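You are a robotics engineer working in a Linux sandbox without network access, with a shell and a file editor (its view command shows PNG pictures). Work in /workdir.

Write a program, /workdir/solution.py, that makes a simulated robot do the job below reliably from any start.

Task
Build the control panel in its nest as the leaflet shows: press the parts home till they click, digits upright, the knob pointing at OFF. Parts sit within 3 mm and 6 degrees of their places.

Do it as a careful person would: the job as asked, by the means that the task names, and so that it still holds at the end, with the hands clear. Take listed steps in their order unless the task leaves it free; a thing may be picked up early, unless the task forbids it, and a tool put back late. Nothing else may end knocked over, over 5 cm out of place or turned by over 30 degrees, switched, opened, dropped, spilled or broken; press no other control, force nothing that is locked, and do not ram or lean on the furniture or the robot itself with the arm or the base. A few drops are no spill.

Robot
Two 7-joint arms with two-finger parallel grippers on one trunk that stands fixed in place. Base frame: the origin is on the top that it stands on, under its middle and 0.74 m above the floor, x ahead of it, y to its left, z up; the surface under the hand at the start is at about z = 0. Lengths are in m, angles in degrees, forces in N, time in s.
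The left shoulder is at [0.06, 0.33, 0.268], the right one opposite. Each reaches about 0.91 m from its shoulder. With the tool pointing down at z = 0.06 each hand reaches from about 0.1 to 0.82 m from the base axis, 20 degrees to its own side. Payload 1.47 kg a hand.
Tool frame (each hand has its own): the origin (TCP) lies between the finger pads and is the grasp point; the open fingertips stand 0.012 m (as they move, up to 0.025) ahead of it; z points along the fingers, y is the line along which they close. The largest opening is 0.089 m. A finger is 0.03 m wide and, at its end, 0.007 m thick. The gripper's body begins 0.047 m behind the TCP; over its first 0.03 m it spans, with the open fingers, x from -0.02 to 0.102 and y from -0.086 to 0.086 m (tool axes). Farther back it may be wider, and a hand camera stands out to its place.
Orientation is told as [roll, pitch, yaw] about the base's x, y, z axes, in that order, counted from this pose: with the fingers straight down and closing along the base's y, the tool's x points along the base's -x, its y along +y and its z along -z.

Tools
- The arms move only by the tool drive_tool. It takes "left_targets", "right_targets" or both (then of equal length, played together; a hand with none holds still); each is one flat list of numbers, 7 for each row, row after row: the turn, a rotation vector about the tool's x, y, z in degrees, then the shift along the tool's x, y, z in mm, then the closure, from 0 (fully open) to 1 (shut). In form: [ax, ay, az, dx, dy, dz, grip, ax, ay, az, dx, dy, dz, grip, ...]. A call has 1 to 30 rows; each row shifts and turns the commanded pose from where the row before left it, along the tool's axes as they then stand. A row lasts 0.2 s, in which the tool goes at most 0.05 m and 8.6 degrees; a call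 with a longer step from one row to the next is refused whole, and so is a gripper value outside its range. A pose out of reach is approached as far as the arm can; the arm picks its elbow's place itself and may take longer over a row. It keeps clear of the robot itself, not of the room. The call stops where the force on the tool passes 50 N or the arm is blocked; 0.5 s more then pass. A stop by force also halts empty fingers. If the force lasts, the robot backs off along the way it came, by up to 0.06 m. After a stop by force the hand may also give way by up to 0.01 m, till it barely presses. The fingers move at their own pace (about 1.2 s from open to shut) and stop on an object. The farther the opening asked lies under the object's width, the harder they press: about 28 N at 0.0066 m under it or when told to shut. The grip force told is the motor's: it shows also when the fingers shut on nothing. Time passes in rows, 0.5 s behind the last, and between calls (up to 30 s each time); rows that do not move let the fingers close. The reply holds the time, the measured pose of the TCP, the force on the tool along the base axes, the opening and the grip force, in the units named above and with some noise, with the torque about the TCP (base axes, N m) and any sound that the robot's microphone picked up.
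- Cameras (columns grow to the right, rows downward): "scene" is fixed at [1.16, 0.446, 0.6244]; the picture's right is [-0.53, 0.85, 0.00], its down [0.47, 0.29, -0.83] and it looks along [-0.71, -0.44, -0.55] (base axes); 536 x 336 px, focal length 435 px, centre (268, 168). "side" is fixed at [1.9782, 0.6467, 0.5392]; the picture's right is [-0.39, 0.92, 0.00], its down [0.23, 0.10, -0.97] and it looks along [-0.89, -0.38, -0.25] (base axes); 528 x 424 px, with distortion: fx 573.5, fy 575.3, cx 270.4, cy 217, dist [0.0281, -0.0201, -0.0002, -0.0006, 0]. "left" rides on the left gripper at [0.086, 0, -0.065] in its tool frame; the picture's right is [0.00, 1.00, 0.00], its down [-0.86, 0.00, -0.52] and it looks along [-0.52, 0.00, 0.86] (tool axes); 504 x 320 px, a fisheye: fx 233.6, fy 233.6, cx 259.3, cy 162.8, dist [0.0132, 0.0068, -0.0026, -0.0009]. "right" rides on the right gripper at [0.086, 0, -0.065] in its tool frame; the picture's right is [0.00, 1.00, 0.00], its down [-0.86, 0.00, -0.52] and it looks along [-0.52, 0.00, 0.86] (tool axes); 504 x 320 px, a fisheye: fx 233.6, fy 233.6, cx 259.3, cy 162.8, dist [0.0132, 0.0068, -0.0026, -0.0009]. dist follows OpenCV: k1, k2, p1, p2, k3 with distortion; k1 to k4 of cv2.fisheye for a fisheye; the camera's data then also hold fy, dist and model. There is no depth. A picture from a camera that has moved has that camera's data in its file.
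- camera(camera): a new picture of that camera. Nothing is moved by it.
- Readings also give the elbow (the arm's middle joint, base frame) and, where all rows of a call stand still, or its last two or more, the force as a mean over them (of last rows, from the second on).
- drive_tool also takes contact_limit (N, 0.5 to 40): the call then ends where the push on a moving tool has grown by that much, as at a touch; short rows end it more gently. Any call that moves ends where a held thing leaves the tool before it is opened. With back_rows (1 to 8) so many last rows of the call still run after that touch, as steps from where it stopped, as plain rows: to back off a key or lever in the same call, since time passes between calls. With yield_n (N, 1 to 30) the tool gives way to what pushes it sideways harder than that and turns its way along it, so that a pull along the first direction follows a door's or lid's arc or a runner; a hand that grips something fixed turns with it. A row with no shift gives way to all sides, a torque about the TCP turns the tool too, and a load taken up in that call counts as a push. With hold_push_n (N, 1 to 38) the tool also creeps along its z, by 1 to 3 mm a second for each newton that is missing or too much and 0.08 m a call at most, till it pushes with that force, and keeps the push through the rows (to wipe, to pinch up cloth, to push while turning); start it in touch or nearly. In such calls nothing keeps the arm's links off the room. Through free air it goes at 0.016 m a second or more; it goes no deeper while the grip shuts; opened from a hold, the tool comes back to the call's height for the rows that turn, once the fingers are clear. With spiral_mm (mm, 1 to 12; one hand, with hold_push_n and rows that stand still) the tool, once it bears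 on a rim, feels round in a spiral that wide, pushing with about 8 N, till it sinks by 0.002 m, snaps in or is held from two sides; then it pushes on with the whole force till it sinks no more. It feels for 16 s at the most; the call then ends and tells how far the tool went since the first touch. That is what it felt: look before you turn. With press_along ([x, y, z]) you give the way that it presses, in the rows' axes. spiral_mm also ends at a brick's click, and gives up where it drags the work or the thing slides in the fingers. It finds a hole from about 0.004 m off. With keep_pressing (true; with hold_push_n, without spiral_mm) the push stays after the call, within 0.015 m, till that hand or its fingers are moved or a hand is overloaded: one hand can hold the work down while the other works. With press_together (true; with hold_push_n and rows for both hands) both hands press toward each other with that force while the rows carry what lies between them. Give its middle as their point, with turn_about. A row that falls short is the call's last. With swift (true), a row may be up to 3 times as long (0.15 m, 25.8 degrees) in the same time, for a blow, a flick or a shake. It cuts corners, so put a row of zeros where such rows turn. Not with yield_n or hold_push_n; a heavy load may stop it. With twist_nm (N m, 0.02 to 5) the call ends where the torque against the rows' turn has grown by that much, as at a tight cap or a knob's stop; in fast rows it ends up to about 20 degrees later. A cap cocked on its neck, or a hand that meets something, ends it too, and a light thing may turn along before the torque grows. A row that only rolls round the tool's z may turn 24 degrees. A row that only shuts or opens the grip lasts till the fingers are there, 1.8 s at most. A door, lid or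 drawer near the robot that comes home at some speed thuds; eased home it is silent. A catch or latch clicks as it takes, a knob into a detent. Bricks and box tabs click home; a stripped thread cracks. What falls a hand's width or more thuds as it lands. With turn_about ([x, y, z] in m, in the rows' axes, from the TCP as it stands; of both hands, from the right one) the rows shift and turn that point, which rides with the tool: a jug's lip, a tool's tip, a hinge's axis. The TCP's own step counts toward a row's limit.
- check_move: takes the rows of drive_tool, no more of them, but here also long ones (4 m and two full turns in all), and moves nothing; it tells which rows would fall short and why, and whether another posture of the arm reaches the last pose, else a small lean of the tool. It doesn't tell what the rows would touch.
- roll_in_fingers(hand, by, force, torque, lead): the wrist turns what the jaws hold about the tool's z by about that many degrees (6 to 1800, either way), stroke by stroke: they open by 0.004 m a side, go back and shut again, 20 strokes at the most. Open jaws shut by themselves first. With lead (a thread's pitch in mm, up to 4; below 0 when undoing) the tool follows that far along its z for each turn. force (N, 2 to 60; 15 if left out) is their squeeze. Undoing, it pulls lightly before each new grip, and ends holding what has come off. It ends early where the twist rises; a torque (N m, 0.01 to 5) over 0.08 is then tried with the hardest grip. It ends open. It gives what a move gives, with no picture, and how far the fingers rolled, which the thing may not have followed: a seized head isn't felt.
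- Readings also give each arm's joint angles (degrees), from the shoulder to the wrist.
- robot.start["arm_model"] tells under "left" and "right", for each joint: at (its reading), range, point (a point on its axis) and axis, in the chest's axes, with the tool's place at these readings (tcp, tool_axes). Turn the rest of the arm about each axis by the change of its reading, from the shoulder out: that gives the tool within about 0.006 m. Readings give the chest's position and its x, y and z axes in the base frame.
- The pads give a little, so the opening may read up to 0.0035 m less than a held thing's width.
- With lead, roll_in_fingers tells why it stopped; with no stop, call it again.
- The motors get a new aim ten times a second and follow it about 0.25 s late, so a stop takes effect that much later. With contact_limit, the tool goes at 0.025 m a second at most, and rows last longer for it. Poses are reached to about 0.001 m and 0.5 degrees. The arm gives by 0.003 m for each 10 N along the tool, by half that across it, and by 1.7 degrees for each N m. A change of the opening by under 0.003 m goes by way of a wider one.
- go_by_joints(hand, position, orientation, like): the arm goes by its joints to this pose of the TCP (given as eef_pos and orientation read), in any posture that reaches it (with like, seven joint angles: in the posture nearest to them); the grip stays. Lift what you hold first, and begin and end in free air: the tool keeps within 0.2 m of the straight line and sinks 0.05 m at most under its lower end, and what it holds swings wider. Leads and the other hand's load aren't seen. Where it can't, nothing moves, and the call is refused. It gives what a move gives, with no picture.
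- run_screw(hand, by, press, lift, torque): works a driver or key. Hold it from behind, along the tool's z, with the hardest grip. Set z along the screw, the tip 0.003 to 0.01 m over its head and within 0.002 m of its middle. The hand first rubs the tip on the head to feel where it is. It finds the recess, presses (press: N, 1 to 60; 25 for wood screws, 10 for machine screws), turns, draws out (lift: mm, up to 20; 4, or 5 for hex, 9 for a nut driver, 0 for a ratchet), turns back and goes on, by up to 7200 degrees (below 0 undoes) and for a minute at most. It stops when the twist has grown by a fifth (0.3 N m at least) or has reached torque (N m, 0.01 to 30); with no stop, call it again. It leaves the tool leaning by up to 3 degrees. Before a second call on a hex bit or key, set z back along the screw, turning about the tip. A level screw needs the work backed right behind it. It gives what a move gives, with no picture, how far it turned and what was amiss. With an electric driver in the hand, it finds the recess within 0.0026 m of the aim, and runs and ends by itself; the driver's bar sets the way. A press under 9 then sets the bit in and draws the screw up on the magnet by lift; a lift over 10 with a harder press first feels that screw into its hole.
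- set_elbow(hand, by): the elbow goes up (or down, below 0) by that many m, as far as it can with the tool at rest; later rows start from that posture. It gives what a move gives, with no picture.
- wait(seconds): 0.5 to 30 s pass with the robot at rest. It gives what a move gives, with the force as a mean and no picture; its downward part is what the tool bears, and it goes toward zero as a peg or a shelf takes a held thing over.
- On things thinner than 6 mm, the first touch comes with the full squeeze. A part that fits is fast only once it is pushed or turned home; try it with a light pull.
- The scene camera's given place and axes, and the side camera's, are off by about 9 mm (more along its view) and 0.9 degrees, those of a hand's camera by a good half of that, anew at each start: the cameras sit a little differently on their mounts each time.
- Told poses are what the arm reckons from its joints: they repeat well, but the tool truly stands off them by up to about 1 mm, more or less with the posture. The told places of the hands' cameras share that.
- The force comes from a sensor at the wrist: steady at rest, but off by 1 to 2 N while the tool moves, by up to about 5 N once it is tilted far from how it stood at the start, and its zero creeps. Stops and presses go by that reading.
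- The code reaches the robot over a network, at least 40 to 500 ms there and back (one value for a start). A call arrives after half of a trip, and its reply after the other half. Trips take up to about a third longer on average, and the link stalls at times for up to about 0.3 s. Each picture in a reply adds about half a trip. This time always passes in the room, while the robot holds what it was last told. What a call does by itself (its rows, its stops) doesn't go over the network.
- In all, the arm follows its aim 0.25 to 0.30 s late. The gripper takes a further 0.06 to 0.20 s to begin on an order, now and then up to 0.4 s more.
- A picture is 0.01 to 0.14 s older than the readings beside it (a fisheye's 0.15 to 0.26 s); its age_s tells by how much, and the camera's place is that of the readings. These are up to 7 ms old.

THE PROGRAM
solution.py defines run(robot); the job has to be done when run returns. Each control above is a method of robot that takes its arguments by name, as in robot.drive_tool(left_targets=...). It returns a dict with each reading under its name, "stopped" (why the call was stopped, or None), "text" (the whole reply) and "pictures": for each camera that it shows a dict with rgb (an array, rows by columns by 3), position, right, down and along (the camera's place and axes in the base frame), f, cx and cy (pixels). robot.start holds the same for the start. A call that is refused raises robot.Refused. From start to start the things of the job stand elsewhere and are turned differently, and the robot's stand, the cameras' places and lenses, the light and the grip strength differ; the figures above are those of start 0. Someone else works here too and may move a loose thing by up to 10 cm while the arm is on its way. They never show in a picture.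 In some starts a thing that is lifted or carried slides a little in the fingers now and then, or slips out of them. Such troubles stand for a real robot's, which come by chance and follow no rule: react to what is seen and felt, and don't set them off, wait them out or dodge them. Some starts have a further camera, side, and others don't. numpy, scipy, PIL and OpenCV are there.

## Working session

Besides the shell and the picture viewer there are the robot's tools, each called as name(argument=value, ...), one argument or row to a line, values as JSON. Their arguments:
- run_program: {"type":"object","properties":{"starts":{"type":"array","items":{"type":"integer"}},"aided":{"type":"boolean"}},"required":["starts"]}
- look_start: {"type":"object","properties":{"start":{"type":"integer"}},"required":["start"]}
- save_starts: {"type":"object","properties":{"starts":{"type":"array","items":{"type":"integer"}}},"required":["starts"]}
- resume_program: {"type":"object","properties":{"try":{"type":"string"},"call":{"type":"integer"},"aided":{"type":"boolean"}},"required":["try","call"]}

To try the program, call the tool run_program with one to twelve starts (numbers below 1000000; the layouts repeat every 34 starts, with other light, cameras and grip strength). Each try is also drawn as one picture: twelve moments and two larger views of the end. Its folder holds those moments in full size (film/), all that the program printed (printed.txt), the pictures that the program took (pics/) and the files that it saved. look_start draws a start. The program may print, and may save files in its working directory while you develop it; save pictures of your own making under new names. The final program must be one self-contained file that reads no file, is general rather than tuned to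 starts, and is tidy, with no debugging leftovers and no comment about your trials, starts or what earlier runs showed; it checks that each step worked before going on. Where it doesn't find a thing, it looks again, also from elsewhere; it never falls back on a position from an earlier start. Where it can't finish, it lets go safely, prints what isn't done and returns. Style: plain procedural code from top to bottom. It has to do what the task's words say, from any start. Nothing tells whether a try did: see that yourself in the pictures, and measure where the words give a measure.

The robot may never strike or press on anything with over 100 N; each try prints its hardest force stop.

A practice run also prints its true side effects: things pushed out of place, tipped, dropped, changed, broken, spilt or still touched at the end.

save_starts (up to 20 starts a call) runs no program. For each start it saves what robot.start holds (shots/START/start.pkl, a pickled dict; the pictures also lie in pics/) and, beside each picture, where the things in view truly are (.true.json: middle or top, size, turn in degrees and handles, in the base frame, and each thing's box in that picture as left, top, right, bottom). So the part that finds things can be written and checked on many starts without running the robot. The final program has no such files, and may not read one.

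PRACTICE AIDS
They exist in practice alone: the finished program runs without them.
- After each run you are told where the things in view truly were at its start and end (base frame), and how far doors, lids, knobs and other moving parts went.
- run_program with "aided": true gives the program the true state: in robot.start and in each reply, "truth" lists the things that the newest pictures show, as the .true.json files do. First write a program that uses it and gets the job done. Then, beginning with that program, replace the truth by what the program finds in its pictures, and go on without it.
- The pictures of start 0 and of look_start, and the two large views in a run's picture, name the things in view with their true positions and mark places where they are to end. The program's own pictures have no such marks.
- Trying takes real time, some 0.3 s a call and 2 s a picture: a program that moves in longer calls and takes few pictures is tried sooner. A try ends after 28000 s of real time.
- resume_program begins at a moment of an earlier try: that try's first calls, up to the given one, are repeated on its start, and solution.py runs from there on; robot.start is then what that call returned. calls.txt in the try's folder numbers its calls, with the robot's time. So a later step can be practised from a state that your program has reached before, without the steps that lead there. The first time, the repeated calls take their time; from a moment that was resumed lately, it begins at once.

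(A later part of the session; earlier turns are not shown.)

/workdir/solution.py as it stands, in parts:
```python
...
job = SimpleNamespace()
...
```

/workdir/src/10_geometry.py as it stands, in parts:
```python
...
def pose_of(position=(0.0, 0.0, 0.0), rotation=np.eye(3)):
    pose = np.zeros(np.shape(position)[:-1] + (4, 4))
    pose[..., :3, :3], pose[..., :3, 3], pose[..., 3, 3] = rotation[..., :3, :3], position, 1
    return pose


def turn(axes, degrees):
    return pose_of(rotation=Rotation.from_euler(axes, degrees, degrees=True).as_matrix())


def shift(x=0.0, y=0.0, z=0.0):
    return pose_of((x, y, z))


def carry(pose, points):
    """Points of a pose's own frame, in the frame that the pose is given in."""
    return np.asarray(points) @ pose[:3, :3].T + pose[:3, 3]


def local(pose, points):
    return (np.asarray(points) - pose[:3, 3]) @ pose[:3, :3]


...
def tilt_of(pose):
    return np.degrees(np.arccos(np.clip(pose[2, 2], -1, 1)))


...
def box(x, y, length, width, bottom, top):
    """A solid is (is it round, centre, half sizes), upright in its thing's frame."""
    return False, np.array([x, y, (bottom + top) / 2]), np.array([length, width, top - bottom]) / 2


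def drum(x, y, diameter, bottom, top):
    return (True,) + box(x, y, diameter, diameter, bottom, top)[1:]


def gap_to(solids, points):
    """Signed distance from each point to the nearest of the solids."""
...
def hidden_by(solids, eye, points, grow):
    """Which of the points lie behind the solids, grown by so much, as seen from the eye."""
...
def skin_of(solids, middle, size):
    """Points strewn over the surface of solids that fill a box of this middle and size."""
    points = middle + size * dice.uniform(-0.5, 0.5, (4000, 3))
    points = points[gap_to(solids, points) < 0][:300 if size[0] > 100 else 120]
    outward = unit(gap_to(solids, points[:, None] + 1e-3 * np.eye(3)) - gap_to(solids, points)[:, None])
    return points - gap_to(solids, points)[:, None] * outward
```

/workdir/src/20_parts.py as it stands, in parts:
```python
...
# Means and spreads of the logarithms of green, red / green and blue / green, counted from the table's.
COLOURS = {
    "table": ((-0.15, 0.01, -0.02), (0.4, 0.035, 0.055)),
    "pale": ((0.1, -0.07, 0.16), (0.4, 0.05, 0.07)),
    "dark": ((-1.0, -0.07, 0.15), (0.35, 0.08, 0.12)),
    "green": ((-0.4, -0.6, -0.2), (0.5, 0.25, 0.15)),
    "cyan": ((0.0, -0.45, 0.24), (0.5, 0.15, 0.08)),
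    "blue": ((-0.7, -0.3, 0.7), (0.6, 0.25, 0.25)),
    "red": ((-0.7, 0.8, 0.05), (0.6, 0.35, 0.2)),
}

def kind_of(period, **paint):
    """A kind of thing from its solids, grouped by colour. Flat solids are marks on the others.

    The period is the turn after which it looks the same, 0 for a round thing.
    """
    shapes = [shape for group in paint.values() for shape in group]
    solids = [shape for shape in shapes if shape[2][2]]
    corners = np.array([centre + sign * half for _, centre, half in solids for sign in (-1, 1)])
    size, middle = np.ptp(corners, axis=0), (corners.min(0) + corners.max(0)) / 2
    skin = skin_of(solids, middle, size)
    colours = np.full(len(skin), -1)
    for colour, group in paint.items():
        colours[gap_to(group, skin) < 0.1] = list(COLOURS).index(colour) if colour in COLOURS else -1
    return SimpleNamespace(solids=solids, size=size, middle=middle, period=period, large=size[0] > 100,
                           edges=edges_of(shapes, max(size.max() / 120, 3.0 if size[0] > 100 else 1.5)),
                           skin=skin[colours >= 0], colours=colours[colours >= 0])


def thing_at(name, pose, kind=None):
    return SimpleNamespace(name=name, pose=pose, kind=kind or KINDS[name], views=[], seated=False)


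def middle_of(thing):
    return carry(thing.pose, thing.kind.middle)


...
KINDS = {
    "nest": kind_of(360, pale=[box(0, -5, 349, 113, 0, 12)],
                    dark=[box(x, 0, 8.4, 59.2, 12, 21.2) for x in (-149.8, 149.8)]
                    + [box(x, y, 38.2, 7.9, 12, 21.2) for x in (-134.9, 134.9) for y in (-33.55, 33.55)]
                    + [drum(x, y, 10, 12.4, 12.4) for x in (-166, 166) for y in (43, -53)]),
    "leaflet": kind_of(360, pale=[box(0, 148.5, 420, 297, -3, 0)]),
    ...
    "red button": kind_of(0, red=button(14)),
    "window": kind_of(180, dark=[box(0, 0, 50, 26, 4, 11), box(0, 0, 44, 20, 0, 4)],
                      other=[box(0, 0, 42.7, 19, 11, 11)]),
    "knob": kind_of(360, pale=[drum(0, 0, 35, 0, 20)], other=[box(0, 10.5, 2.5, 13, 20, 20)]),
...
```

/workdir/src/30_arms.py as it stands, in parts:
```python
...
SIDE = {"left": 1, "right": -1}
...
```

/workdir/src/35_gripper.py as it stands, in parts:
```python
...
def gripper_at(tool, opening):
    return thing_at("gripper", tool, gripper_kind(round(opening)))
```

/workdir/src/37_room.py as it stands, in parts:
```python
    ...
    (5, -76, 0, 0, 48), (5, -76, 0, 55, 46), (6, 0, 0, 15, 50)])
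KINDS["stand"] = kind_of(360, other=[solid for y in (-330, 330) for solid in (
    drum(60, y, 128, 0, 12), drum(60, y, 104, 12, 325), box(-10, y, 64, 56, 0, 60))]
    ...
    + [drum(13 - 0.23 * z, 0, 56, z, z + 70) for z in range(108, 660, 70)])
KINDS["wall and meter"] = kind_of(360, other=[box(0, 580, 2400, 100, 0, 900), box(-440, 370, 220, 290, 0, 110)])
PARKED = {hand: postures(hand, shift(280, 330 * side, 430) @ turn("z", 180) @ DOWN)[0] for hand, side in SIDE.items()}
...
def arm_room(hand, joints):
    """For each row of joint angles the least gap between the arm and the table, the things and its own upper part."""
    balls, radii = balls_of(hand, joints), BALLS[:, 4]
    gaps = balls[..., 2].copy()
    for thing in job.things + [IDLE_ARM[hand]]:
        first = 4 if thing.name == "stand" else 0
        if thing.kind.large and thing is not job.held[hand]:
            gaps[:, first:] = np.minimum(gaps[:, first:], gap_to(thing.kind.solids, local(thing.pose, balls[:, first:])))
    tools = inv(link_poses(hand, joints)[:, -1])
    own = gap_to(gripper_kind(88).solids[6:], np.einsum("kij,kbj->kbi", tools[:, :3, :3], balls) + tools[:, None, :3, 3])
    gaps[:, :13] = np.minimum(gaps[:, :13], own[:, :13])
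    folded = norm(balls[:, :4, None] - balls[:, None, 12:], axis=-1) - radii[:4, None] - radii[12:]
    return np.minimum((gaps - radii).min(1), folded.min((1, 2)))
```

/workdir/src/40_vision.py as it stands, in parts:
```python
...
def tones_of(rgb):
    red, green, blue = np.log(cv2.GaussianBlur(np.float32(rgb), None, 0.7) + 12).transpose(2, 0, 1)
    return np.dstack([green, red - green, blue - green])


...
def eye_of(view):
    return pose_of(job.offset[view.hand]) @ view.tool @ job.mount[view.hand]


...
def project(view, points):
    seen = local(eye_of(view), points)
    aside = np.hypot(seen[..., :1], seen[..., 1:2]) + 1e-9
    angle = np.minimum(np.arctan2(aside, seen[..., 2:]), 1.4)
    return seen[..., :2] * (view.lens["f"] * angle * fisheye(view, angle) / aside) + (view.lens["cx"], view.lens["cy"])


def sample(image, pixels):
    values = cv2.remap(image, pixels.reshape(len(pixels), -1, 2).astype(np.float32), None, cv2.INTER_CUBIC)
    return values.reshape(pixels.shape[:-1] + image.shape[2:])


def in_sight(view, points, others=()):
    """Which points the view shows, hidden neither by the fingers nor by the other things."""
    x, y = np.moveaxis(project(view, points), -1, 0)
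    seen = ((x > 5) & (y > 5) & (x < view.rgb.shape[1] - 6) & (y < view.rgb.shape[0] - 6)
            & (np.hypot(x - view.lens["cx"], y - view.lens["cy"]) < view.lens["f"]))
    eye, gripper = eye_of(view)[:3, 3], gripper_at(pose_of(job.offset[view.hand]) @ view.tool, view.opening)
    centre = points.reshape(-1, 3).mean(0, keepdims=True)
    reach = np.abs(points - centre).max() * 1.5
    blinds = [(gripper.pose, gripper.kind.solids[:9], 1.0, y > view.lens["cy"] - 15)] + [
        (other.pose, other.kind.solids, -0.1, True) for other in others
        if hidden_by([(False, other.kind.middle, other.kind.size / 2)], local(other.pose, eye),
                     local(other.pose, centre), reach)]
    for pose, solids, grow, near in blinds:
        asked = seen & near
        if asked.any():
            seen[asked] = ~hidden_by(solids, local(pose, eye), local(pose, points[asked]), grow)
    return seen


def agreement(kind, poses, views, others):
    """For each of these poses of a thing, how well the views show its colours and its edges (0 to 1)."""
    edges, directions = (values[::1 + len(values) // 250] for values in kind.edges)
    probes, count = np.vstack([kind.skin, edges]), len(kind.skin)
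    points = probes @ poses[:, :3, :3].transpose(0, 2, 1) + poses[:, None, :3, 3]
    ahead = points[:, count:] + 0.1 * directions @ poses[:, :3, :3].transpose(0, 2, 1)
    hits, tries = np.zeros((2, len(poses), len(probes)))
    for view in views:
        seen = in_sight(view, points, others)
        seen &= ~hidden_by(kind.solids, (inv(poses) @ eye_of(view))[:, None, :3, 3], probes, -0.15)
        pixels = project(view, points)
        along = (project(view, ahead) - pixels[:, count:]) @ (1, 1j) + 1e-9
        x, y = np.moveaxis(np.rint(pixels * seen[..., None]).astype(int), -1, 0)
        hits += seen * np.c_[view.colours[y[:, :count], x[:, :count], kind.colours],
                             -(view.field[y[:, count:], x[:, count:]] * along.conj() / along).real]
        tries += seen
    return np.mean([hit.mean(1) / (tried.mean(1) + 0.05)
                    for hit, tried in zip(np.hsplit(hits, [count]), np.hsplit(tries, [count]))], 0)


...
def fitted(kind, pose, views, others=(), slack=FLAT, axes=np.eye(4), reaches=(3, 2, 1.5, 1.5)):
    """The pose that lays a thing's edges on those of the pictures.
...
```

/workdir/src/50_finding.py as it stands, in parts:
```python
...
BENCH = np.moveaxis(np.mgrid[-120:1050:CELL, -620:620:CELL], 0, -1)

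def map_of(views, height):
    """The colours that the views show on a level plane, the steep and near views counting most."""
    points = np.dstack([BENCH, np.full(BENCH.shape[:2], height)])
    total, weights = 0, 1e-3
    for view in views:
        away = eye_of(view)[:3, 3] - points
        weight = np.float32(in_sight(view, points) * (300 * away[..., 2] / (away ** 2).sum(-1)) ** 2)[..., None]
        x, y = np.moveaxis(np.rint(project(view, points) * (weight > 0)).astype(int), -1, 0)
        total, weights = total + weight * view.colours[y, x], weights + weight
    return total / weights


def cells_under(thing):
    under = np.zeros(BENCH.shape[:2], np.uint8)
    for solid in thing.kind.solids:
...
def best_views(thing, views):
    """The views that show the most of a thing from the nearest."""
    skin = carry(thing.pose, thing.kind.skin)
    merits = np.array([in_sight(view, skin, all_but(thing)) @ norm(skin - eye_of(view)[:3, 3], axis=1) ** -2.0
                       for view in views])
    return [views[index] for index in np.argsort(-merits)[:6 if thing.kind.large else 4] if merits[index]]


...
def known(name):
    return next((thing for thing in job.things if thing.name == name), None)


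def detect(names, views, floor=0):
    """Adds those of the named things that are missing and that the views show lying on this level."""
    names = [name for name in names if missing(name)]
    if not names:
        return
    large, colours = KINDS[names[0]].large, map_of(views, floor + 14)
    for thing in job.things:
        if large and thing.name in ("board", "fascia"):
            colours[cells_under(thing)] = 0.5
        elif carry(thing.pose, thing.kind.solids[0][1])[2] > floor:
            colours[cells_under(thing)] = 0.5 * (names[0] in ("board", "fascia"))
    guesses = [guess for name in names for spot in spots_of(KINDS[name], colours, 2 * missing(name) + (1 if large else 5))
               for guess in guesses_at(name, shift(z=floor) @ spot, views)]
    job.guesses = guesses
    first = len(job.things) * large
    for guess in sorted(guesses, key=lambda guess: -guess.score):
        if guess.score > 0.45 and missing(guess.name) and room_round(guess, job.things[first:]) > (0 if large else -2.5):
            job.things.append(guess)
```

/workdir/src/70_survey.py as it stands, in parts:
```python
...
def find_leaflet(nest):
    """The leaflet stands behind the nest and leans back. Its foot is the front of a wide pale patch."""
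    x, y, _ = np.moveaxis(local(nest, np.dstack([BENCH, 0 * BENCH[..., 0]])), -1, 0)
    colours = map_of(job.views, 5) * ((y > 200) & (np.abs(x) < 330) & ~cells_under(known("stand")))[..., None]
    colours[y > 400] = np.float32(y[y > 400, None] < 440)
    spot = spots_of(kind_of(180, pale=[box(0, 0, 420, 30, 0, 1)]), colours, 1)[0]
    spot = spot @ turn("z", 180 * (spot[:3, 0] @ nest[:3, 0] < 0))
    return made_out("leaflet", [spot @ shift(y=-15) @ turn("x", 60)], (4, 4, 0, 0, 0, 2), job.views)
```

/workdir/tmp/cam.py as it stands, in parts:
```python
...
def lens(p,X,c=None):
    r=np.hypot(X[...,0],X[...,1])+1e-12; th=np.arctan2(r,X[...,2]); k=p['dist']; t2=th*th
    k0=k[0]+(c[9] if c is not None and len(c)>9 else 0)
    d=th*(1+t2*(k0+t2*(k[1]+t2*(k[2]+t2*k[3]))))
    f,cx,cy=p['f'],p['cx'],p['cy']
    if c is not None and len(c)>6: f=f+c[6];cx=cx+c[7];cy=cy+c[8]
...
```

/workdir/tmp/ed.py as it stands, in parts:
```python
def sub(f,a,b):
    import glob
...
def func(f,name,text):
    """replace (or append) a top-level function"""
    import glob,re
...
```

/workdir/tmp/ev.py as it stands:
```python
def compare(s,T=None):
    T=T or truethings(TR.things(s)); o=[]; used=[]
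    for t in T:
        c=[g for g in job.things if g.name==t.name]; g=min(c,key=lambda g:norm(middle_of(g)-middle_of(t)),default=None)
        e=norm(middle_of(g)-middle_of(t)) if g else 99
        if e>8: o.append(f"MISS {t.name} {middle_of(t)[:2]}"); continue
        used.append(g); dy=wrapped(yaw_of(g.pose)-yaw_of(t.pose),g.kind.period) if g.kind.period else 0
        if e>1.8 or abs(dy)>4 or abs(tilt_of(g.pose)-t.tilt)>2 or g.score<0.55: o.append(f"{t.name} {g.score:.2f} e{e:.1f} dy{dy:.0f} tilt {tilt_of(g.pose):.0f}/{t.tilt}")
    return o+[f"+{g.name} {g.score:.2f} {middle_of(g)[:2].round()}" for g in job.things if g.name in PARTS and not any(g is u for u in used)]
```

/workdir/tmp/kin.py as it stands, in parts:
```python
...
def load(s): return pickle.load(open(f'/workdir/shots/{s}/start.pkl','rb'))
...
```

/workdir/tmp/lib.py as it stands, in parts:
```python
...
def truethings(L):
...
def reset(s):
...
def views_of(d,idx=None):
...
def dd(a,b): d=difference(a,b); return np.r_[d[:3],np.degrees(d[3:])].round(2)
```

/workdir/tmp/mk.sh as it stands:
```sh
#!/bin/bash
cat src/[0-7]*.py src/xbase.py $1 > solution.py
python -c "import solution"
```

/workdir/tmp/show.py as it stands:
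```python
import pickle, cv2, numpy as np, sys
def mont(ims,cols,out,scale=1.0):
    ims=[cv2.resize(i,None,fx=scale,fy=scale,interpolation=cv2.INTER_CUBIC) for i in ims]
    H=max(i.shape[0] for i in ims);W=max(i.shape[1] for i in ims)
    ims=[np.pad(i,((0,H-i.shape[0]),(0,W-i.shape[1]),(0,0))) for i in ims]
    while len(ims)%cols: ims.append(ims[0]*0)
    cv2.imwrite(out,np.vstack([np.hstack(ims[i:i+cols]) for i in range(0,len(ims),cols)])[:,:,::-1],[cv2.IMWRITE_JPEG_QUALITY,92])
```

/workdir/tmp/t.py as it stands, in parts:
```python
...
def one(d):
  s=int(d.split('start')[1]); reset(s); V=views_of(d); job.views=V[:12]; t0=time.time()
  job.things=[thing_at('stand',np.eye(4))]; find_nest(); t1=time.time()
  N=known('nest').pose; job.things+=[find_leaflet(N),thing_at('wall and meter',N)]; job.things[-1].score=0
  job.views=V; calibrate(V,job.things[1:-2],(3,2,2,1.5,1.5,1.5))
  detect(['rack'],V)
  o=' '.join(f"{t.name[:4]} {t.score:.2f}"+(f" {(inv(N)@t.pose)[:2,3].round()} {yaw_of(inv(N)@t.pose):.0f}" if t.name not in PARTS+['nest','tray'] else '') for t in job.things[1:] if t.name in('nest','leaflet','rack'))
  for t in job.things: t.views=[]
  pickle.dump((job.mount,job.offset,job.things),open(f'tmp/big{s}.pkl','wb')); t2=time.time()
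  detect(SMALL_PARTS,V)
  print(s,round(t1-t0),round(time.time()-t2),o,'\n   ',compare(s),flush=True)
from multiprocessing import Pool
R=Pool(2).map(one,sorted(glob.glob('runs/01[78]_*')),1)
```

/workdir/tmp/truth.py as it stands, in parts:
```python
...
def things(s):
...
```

```bash
cd /workdir; cat > tmp/t2.py <<'E'
exec(open('tmp/lib.py').read())
ims=[]
pal=np.array([(200,170,120),(255,255,255),(60,60,60),(0,200,0),(0,255,255),(0,0,255),(255,0,0)])
for d,s in (('runs/018_start10',10),('runs/018_start24',24),('runs/018_start28',28),('runs/018_start33',33),('runs/017_start9',9)):
    reset(s); V=views_of(d); job.mount,job.offset,job.things=pickle.load(open(f'tmp/big{s}.pkl','rb'))
    T=truethings(TR.things(s)); a=[];b=[]
    for t in T:
        if t.name in('grey button','buzzer','display','window','relay','housing'):
          for v in best_views(t,V)[:1+(t.name not in('relay','housing'))]:
            c=project(v,middle_of(t)); r=18
            for L,im in((a,v.rgb),(b,v.colours@pal+(1-v.colours.sum(-1))[...,None]*(255,0,255))): L.append(cv2.resize(cv2.getRectSubPix(np.clip(im,0,255).astype('u1'),(2*r,2*r),tuple(c)),(100,100),interpolation=cv2.INTER_CUBIC))
    ims+=(a+[a[0]*0]*18)[:18]+(b+[a[0]*0]*18)[:18]
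mont(ims,18,'tmp/a.jpg')
E
python tmp/t2.py
```

```text
(no output)
```

View /workdir/tmp/a.jpg

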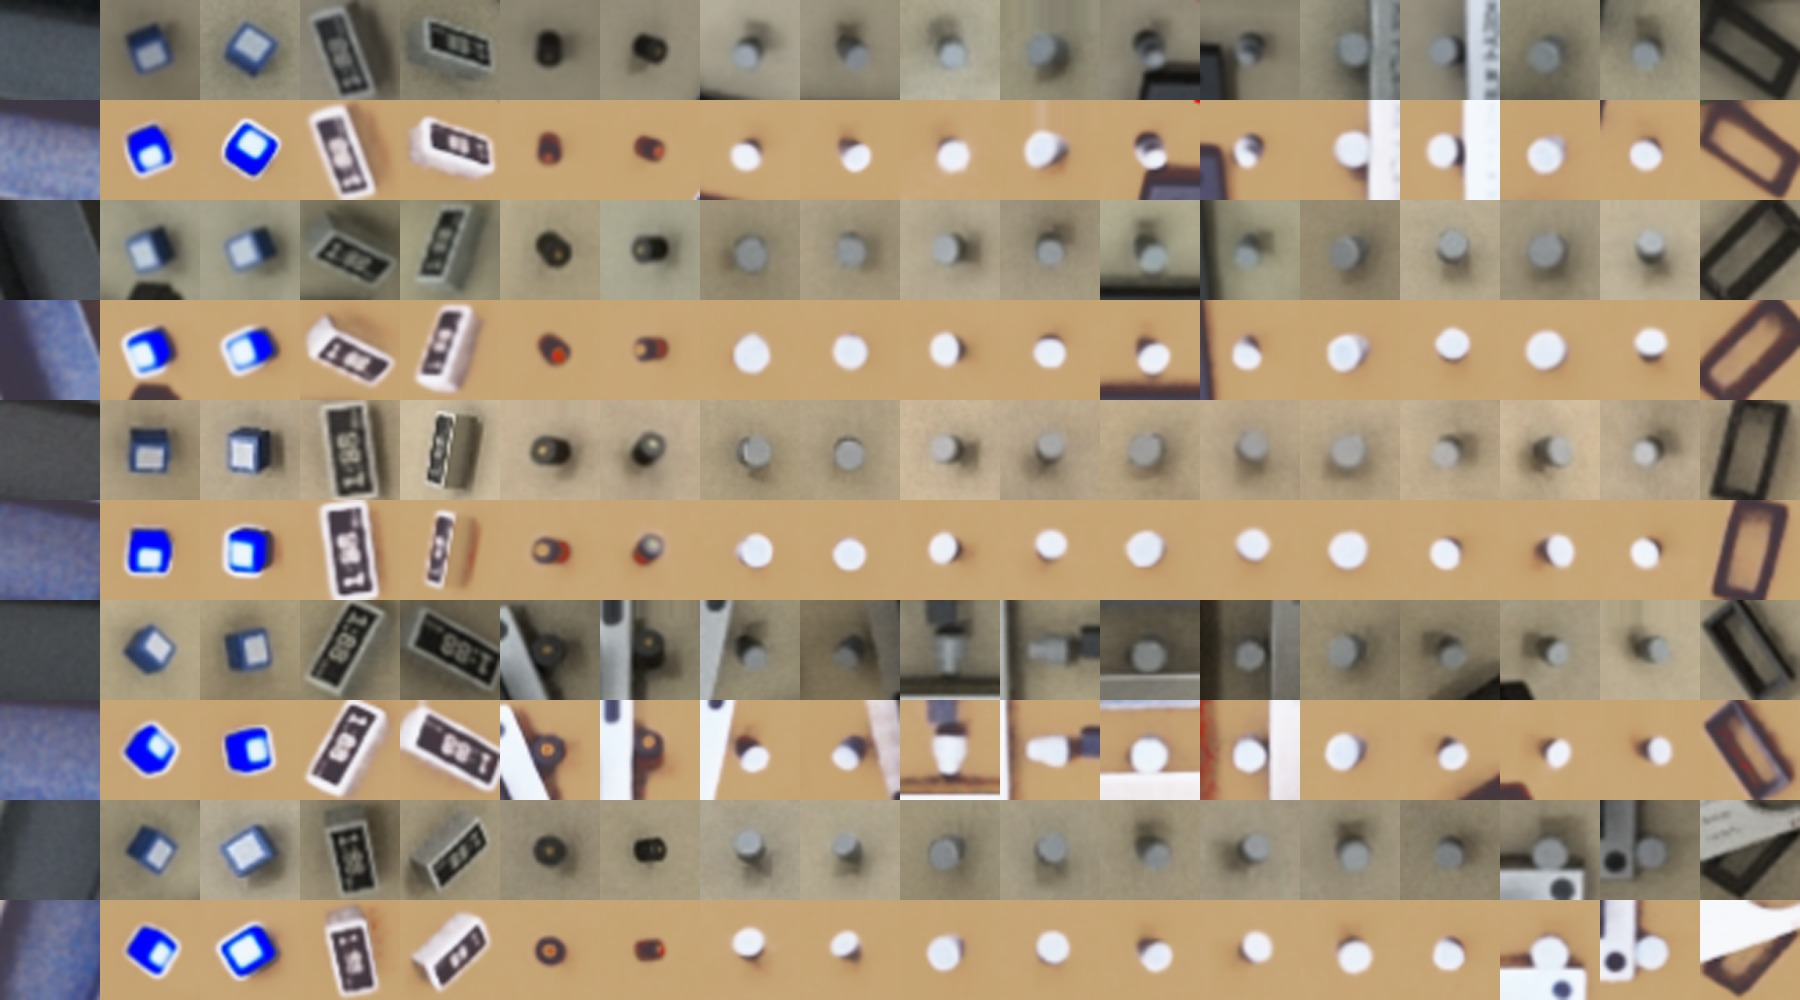

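```bash
cd /workdir; python - <<'E'
exec(open('tmp/ed.py').read())
import re
s=open('src/20_parts.py').read()
s=re.sub(r'COLOURS = \{.*?\n\}','''COLOURS = {
    "table": ((-0.1, 0.01, -0.02), (0.3, 0.035, 0.055)),
    "pale": ((0.15, -0.07, 0.16), (0.3, 0.05, 0.07)),
    "dark": ((-0.95, -0.06, 0.13), (0.35, 0.09, 0.16)),
    "green": ((-0.4, -0.6, -0.2), (0.5, 0.25, 0.15)),
    "cyan": ((0.0, -0.45, 0.24), (0.4, 0.13, 0.08)),
    "blue": ((-0.6, -0.35, 0.72), (0.6, 0.22, 0.2)),
    "red": ((-0.7, 0.8, 0.05), (0.6, 0.27, 0.2)),
}''',s,flags=re.S)
open('src/20_parts.py','w').write(s)
sub('20','skin = skin_of','skin, outward = skin_of')
sub('20','skin=skin[colours >= 0],','skin=skin[colours >= 0], outward=outward[colours >= 0],')
sub('20','''dark=[box(0, 0, 50, 26, 4, 11), box(0, 0, 44, 20, 0, 4)],
                      other=[box(0, 0, 42.7, 19, 11, 11)]),''','''dark=[box(0, 0, 50, 26, 4, 11)], other=[box(0, 0, 44, 20, 0, 4), box(0, 0, 42.7, 19, 11, 11)]),''')
sub('10','return points - gap_to(solids, points)[:, None] * outward','return points - gap_to(solids, points)[:, None] * outward, outward')
sub('10','of this middle and size."""','of this middle and size, and the normals there."""')
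sub('40','''        tries += seen
''','''        tries += seen
    upward = np.c_[np.maximum(poses[:, 2, :3] @ kind.outward.T, 0.2), np.ones((len(poses), len(edges)))]
''')
sub('40','np.hsplit(hits, [count]), np.hsplit(tries, [count])','np.hsplit(upward * hits, [count]), np.hsplit(upward * tries, [count])')
sub('40','(tried.mean(1) + 0.05)','(tried.mean(1) + 0.03)')
func('40','in_sight','''
def in_sight(view, points, others=()):
    """Which points the view shows, hidden neither by the fingers nor by the other things."""
    x, y = np.moveaxis(project(view, points), -1, 0)
    seen = ((x > 5) & (y > 5) & (x < view.rgb.shape[1] - 6) & (y < view.rgb.shape[0] - 6)
            & (np.hypot(x - view.lens["cx"], y - view.lens["cy"]) < view.lens["f"]))
    eye, tool, low = eye_of(view)[:3, 3], pose_of(job.offset[view.hand]) @ view.tool, seen & (y > view.lens["cy"] - 15)
    seen[low] = ~hidden_by(gripper_at(tool, view.opening).kind.solids[:9], local(tool, eye), local(tool, points[low]), 1)
    centre = points.reshape(-1, 3).mean(0, keepdims=True)
    reach = np.abs(points - centre).max() * 1.5
    for other in others:
        hull, start = [(False, other.kind.middle, other.kind.size / 2)], local(other.pose, eye)
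        if hidden_by(hull, start, local(other.pose, centre), reach)[0]:
            near = seen.copy()
            near[seen] = hidden_by(hull, start, local(other.pose, points[seen]), 0)
            seen[near] = ~hidden_by(other.kind.solids * bool(near.any()), start, local(other.pose, points[near]), -0.1)
    return seen
''')
func('50','map_of','''
def map_of(views, height):
    """The colours that the views show on a level plane round the nest, the steep and near views counting most."""
    points = np.dstack([BENCH, np.full(BENCH.shape[:2], height)])
    near = np.all(np.abs(local(known("nest").pose, points)) < (540, 410, 99), -1) if known("nest") else np.s_[:]
    points, colours, total, weights = points[near], np.zeros(BENCH.shape[:2] + (len(COLOURS),), np.float32), 0, 1e-3
    for view in views:
        away = eye_of(view)[:3, 3] - points
        weight = (in_sight(view, points, job.things) * (300 * away[..., 2] / (away ** 2).sum(-1)) ** 2)[..., None]
        x, y = np.moveaxis(np.rint(project(view, points) * (weight > 0)).astype(int), -1, 0)
        total, weights = total + weight * view.colours[y, x], weights + weight
    colours[near] = total / weights
    return colours
''')
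s=open('src/37_room.py').read()
a,b=s.index('KINDS["stand"]'),s.index('KINDS["wall')
s=s[:a]+'''KINDS["column"] = kind_of(360, other=[drum(0, 0, 128, 0, 12), drum(0, 0, 104, 12, 325), box(-70, 0, 64, 56, 0, 60)])
KINDS["pole foot"] = kind_of(360, other=[drum(0, 0, 102, 0, 42), drum(0, 0, 78, 42, 86), box(-16, 0, 192, 48, 86, 108)])
KINDS["pole"] = kind_of(0, other=[drum(0, 0, 40, 0, 700)])
STAND = [("column", shift(60, 330)), ("column", shift(60, -330)), ("pole foot", shift()),
         ("pole", shift(-5, 0, 108) @ turn("y", -13))]
'''+s[b:]
open('src/37_room.py','w').write(s.replace('4 if thing.name == "stand"','4 if thing.name == "column"').replace('if thing.kind.large and thing is not','if thing is not'))
sub('src/xbase.py',"[thing_at('stand',np.eye(4))]","[thing_at(*each) for each in STAND]")
s=open('src/70_survey.py').read().replace('job.things[1:]','job.things[len(STAND):]'); open('src/70_survey.py','w').write(s)
sub('70','''map_of(job.views, 5) * ((y > 200) & (np.abs(x) < 330) & ~cells_under(known("stand")))[..., None]
    colours[y > 400] = np.float32(y[y > 400, None] < 440)
''','''np.maximum(map_of(job.views, 5), y[..., None] > 400) * ((y > 200) & (np.abs(x) < 330))[..., None]
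''')
sub('50','key=lambda guess: -guess.score','key=lambda guess: -guess.score - 0.04 * (tilt_of(guess.pose) < 30)')
E
sed -i "s/\[thing_at('stand',np.eye(4))\]/[thing_at(*each) for each in STAND]/; s/job.things\[1:/job.things[4:/g" tmp/t.py; sed -i 's/if e>1.8 or/if e>1.8+2*(t.name=="fascia") or/' tmp/ev.py; python tmp/t.py
```

```text
8 38 32 nest 0.82 leaf 0.74 [ 25. 333.] -0 rack 0.76 [163. 120.] 180 rack 0.64 [-176.  150.] -158 
    ['relay 0.53 e1.3 dy-1 tilt 0/0', 'display 0.64 e1.6 dy180 tilt 0/0', 'MISS grey button [341.  19.]', 'MISS grey button [313. 150.]', 'MISS grey button [ 77. -29.]', '+knob 0.67 [ 669. -394.]', '+grey button 0.57 [ 416. -383.]', '+grey button 0.57 [ 302. -382.]', '+grey button 0.56 [ 341. -382.]']
22 38 34 nest 0.82 leaf 0.81 [ 24. 300.] 0 rack 0.80 [162. 120.] 180 rack 0.48 [-171.  155.] -4 
    ['MISS relay [ 860. -110.]', 'MISS relay [771.   4.]', 'MISS grey button [580.  39.]', 'MISS grey button [ 142. -195.]', '+knob 0.66 [269. -86.]', '+grey button 0.59 [ 433. -350.]', '+grey button 0.58 [ 459. -348.]']
9 38 31 nest 0.80 leaf 0.78 [ 24. 293.] -4 rack 0.80 [162. 120.] -180 rack 0.75 [-163.  120.] 180 
    ['MISS housing [743. 180.]', 'buzzer 0.71 e0.7 dy0 tilt 180/0', 'red button 0.81 e0.8 dy0 tilt 0/180', 'MISS grey button [270. 233.]', 'MISS grey button [247. 108.]', 'MISS grey button [ 358. -109.]', 'MISS window [ 414. -276.]', '+housing 0.66 [753. 174.]', '+window 0.78 [619. 250.]', '+grey button 0.58 [ 432. -337.]', '+grey button 0.57 [ 401. -333.]', '+grey button 0.57 [ 321. -326.]', '+knob 0.53 [ 176. -150.]']
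10 38 31 nest 0.79 leaf 0.78 [-39. 293.] -3 rack 0.72 [162. 120.] 180 rack 0.67 [-164.  120.] -180 
    ['housing 0.77 e3.7 dy-0 tilt 1/0', 'buzzer 0.70 e0.6 dy0 tilt 180/0', 'MISS grey button [199. 215.]', 'MISS grey button [256. -36.]', '+knob 0.61 [235. 166.]', '+grey button 0.59 [ 432. -335.]', '+grey button 0.59 [ 405. -333.]']
16 36 29 nest 0.85 leaf 0.05 [295. 608.] -81 rack 0.72 [-184.  125.] -178 rack 0.54 [  74. -194.] -169 
    ['housing 0.81 e1.8 dy-0 tilt 1/0', 'relay 0.61 e1.1 dy90 tilt 0/0', 'MISS display [567. -16.]', 'MISS buzzer [387. 304.]', '+display 0.78 [689. -40.]', '+buzzer 0.74 [497.   4.]', '+knob 0.63 [745. -30.]']
21 36 32 nest 0.78 leaf 0.81 [ 47. 335.] -0 rack 0.84 [162. 121.] -180 rack 0.75 [-180.  129.] -172 
    ['MISS relay [548. 300.]', 'buzzer 0.71 e1.8 dy0 tilt 180/0', 'grey button 0.57 e1.9 dy0 tilt 0/0', 'MISS grey button [131. 152.]', 'MISS grey button [244.  78.]', 'green button 0.73 e3.5 dy0 tilt 90/0', 'window 0.80 e2.1 dy-0 tilt 0/0', '+grey button 0.66 [548. 299.]', '+grey button 0.57 [ 211. -330.]', '+knob 0.52 [ 414. -330.]']
24 41 38 nest 0.81 leaf 0.78 [ 20. 322.] -2 rack 0.82 [-164.  120.] 180 rack 0.80 [121. 137.] -12 
    ['relay 0.62 e0.8 dy87 tilt 0/0', 'MISS relay [735. -50.]', 'display 0.61 e1.6 dy179 tilt 0/0', 'red button 0.78 e2.7 dy0 tilt 0/0', 'grey button 0.60 e3.5 dy0 tilt 0/0', 'MISS grey button [215. -44.]', 'MISS grey button [215. 140.]', 'green button 0.72 e2.2 dy0 tilt 0/0', 'window 0.83 e1.8 dy-1 tilt 180/0', '+grey button 0.59 [ 442. -372.]', '+grey button 0.63 [ 674. -409.]', '+knob 0.55 [170. -98.]']
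26 42 35 nest 0.80 leaf 0.13 [305. 615.] -96 rack 0.74 [168. 120.] 180 rack 0.73 [-192.   96.] -164 
    ['housing 0.70 e2.9 dy-2 tilt 1/0', 'relay 0.52 e0.7 dy-83 tilt 0/0', 'MISS display [ 13. 156.]', 'MISS buzzer [166. 250.]', 'red button 0.66 e5.0 dy0 tilt 0/90', 'MISS grey button [48. 63.]', 'MISS green button [  92. -258.]', 'window 0.72 e5.4 dy-1 tilt 0/0', '+buzzer 0.85 [181.  41.]', '+green button 0.84 [  84. -262.]', '+knob 0.77 [418.  64.]', '+grey button 0.68 [568. -95.]']
28 45 31 nest 0.80 leaf 0.39 [ 67. 308.] 3 rack 0.78 [162. 120.] -180 rack 0.71 [-165.  120.] -180 
    ['MISS display [840. 205.]', 'MISS grey button [458. 208.]', '+display 0.64 [ 688. -328.]', '+knob 0.58 [ 379. -230.]', '+grey button 0.58 [ 284. -319.]']
33 45 30 nest 0.78 leaf 0.83 [ 14. 305.] -6 rack 0.82 [162. 120.] 180 
    ['MISS grey button [229. -15.]', 'grey button 0.58 e2.4 dy0 tilt 0/90', 'MISS grey button [318.  72.]', 'MISS grey button [239. 136.]', 'MISS grey button [263. 271.]', 'window 0.78 e0.7 dy5 tilt 180/0', '+knob 0.69 [ 164. -374.]', '+grey button 0.66 [ 154. -399.]', '+grey button 0.58 [ 386. -300.]', '+grey button 0.58 [ 333. -294.]', '+grey button 0.57 [ 257. -284.]']
```

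```bash
cd /workdir; cat > tmp/t2.py <<'E'
exec(open('tmp/lib.py').read())
import collections
exec(open('src/40_vision.py').read().replace('return np.mean([hit.mean(1)','return (lambda a,b:np.array(a))([hit.mean(1)'))
C=collections.defaultdict(list); B=[]
for d in sorted(glob.glob('runs/01[78]_*')):
    s=int(d.split('start')[1]); reset(s); V=views_of(d); job.mount,job.offset,job.things=pickle.load(open(f'tmp/big{s}.pkl','rb')); job.things=[t for t in job.things if t.name!='leaflet']; E=[]
    for t in truethings(TR.things(s)):
        if t.kind.large or t.tilt: continue
        W=best_views(t,V); P=fitted(t.kind,t.pose,W,job.things); E.append(norm(dd(t.pose,P)[:2]))
        C[t.name].append(np.r_[agreement(t.kind,P[None],W,job.things)[:,0],E[-1]])
        if t.name=='relay':
            for v in W:
                m=(t.kind.colours==5)&~hidden_by(t.kind.solids,local(P,eye_of(v)[:3,3]),t.kind.skin,-.15)
                B+=list(sample(tones_of(v.rgb)-np.float32(job.table[v.hand]),project(v,carry(P,t.kind.skin[m]))))
    print(s,np.round(E,1),*[job.offset[h].round(1) for h in SIDE])
for k,c in C.items(): print(k,*np.percentile(c,[0,20,50,100],axis=0).T)
print(np.percentile(B,[10,30,50,70,90],axis=0).T)
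E
python tmp/t2.py
```

```text
22 [1.5 0.7 0.5 0.2 0.5 0.2 0.2 0.9 0.7 0.8 0.4 0.2] [ 0.2 -0.4 -0. ] [-0.2  0.4 -0.1]
8 [0.6 0.8 1.  1.  1.3 0.8 0.6 0.7 1.5 0.7 0.6 0.9 0.1] [ 0.2 -0.5  0.2] [-0.2  0.5  0.1]
9 [0.8 1.  0.4 0.7 0.4 0.5 0.3 0.4 0.4 1.4 0.7 0.3] [0.1 0.  0.2] [-0.1 -0.  -0.2]
10 [1.2 0.6 0.5 0.2 0.3 0.4 0.2 0.4 0.3 0.6 0.8 0.8] [-0.3 -0.1  0.1] [ 0.3  0.1 -0.2]
16 [0.4 1.1 0.9 0.4 0.2 0.5 0.3 0.4 0.4 0.1 0.5 0.5 0.6] [-0.   0.4  0.1] [ 0.  -0.4  0.1]
21 [0.6 1.  1.5 0.1 1.5 1.3 1.2 0.5 1.2 0.7 1.  1.7 1.8] [-0.8  0.2 -0.1] [ 0.8 -0.2  0.1]
24 [0.4 0.5 0.6 1.3 1.1 0.9 0.5 0.6 0.7 1.4 0.4 0.4 1. ] [ 0.1  0.3 -0. ] [-0.1 -0.3  0. ]
26 [0.7 0.3 0.1 0.5 0.4 0.6 0.7 1.1 1.1 1.2 0.8 0.6] [-0.2 -0.1  0.1] [ 0.2  0.1 -0.1]
28 [0.3 0.9 0.3 0.4 0.6 0.5 0.3 0.5 0.7 0.5 0.4 0.5 0.4] [ 0.1 -0.  -0. ] [-0.1  0.   0.1]
33 [0.5 0.1 0.9 0.3 0.6 0.3 0.2 0.4 0.2 0.1 0.4 0.3] [-0.  -0.   0.1] [ 0.  0. -0.]
ring [0.7  0.76 0.8  0.86] [0.76 0.82 0.85 0.87] [0.3  0.43 0.63 1.47]
relay [0.55 0.58 0.63 0.7 ] [0.5  0.56 0.61 0.67] [0.09 0.39 0.67 1.52]
display [0.42 0.62 0.66 0.73] [0.48 0.5  0.56 0.62] [0.14 0.18 0.41 1.28]
buzzer [0.56 0.64 0.67 0.73] [0.53 0.59 0.65 0.75] [0.23 0.37 0.57 1.54]
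red button [0.95 0.95 0.95 0.96] [0.52 0.61 0.71 0.79] [0.25 0.34 0.48 1.34]
grey button [0.64 0.73 0.76 0.88] [0.32 0.39 0.48 0.63] [0.09 0.34 0.54 1.46]
green button [0.85 0.93 0.95 0.96] [0.41 0.47 0.58 0.72] [0.36 0.41 0.6  1.67]
window [0.76 0.84 0.86 0.89] [0.48 0.62 0.66 0.75] [0.12 0.29 0.49 1.83]
[[-1.18 -1.02 -0.79 -0.55 -0.26]
 [-0.3  -0.22 -0.16 -0.11 -0.07]
 [ 0.19  0.28  0.36  0.45  0.53]]
```

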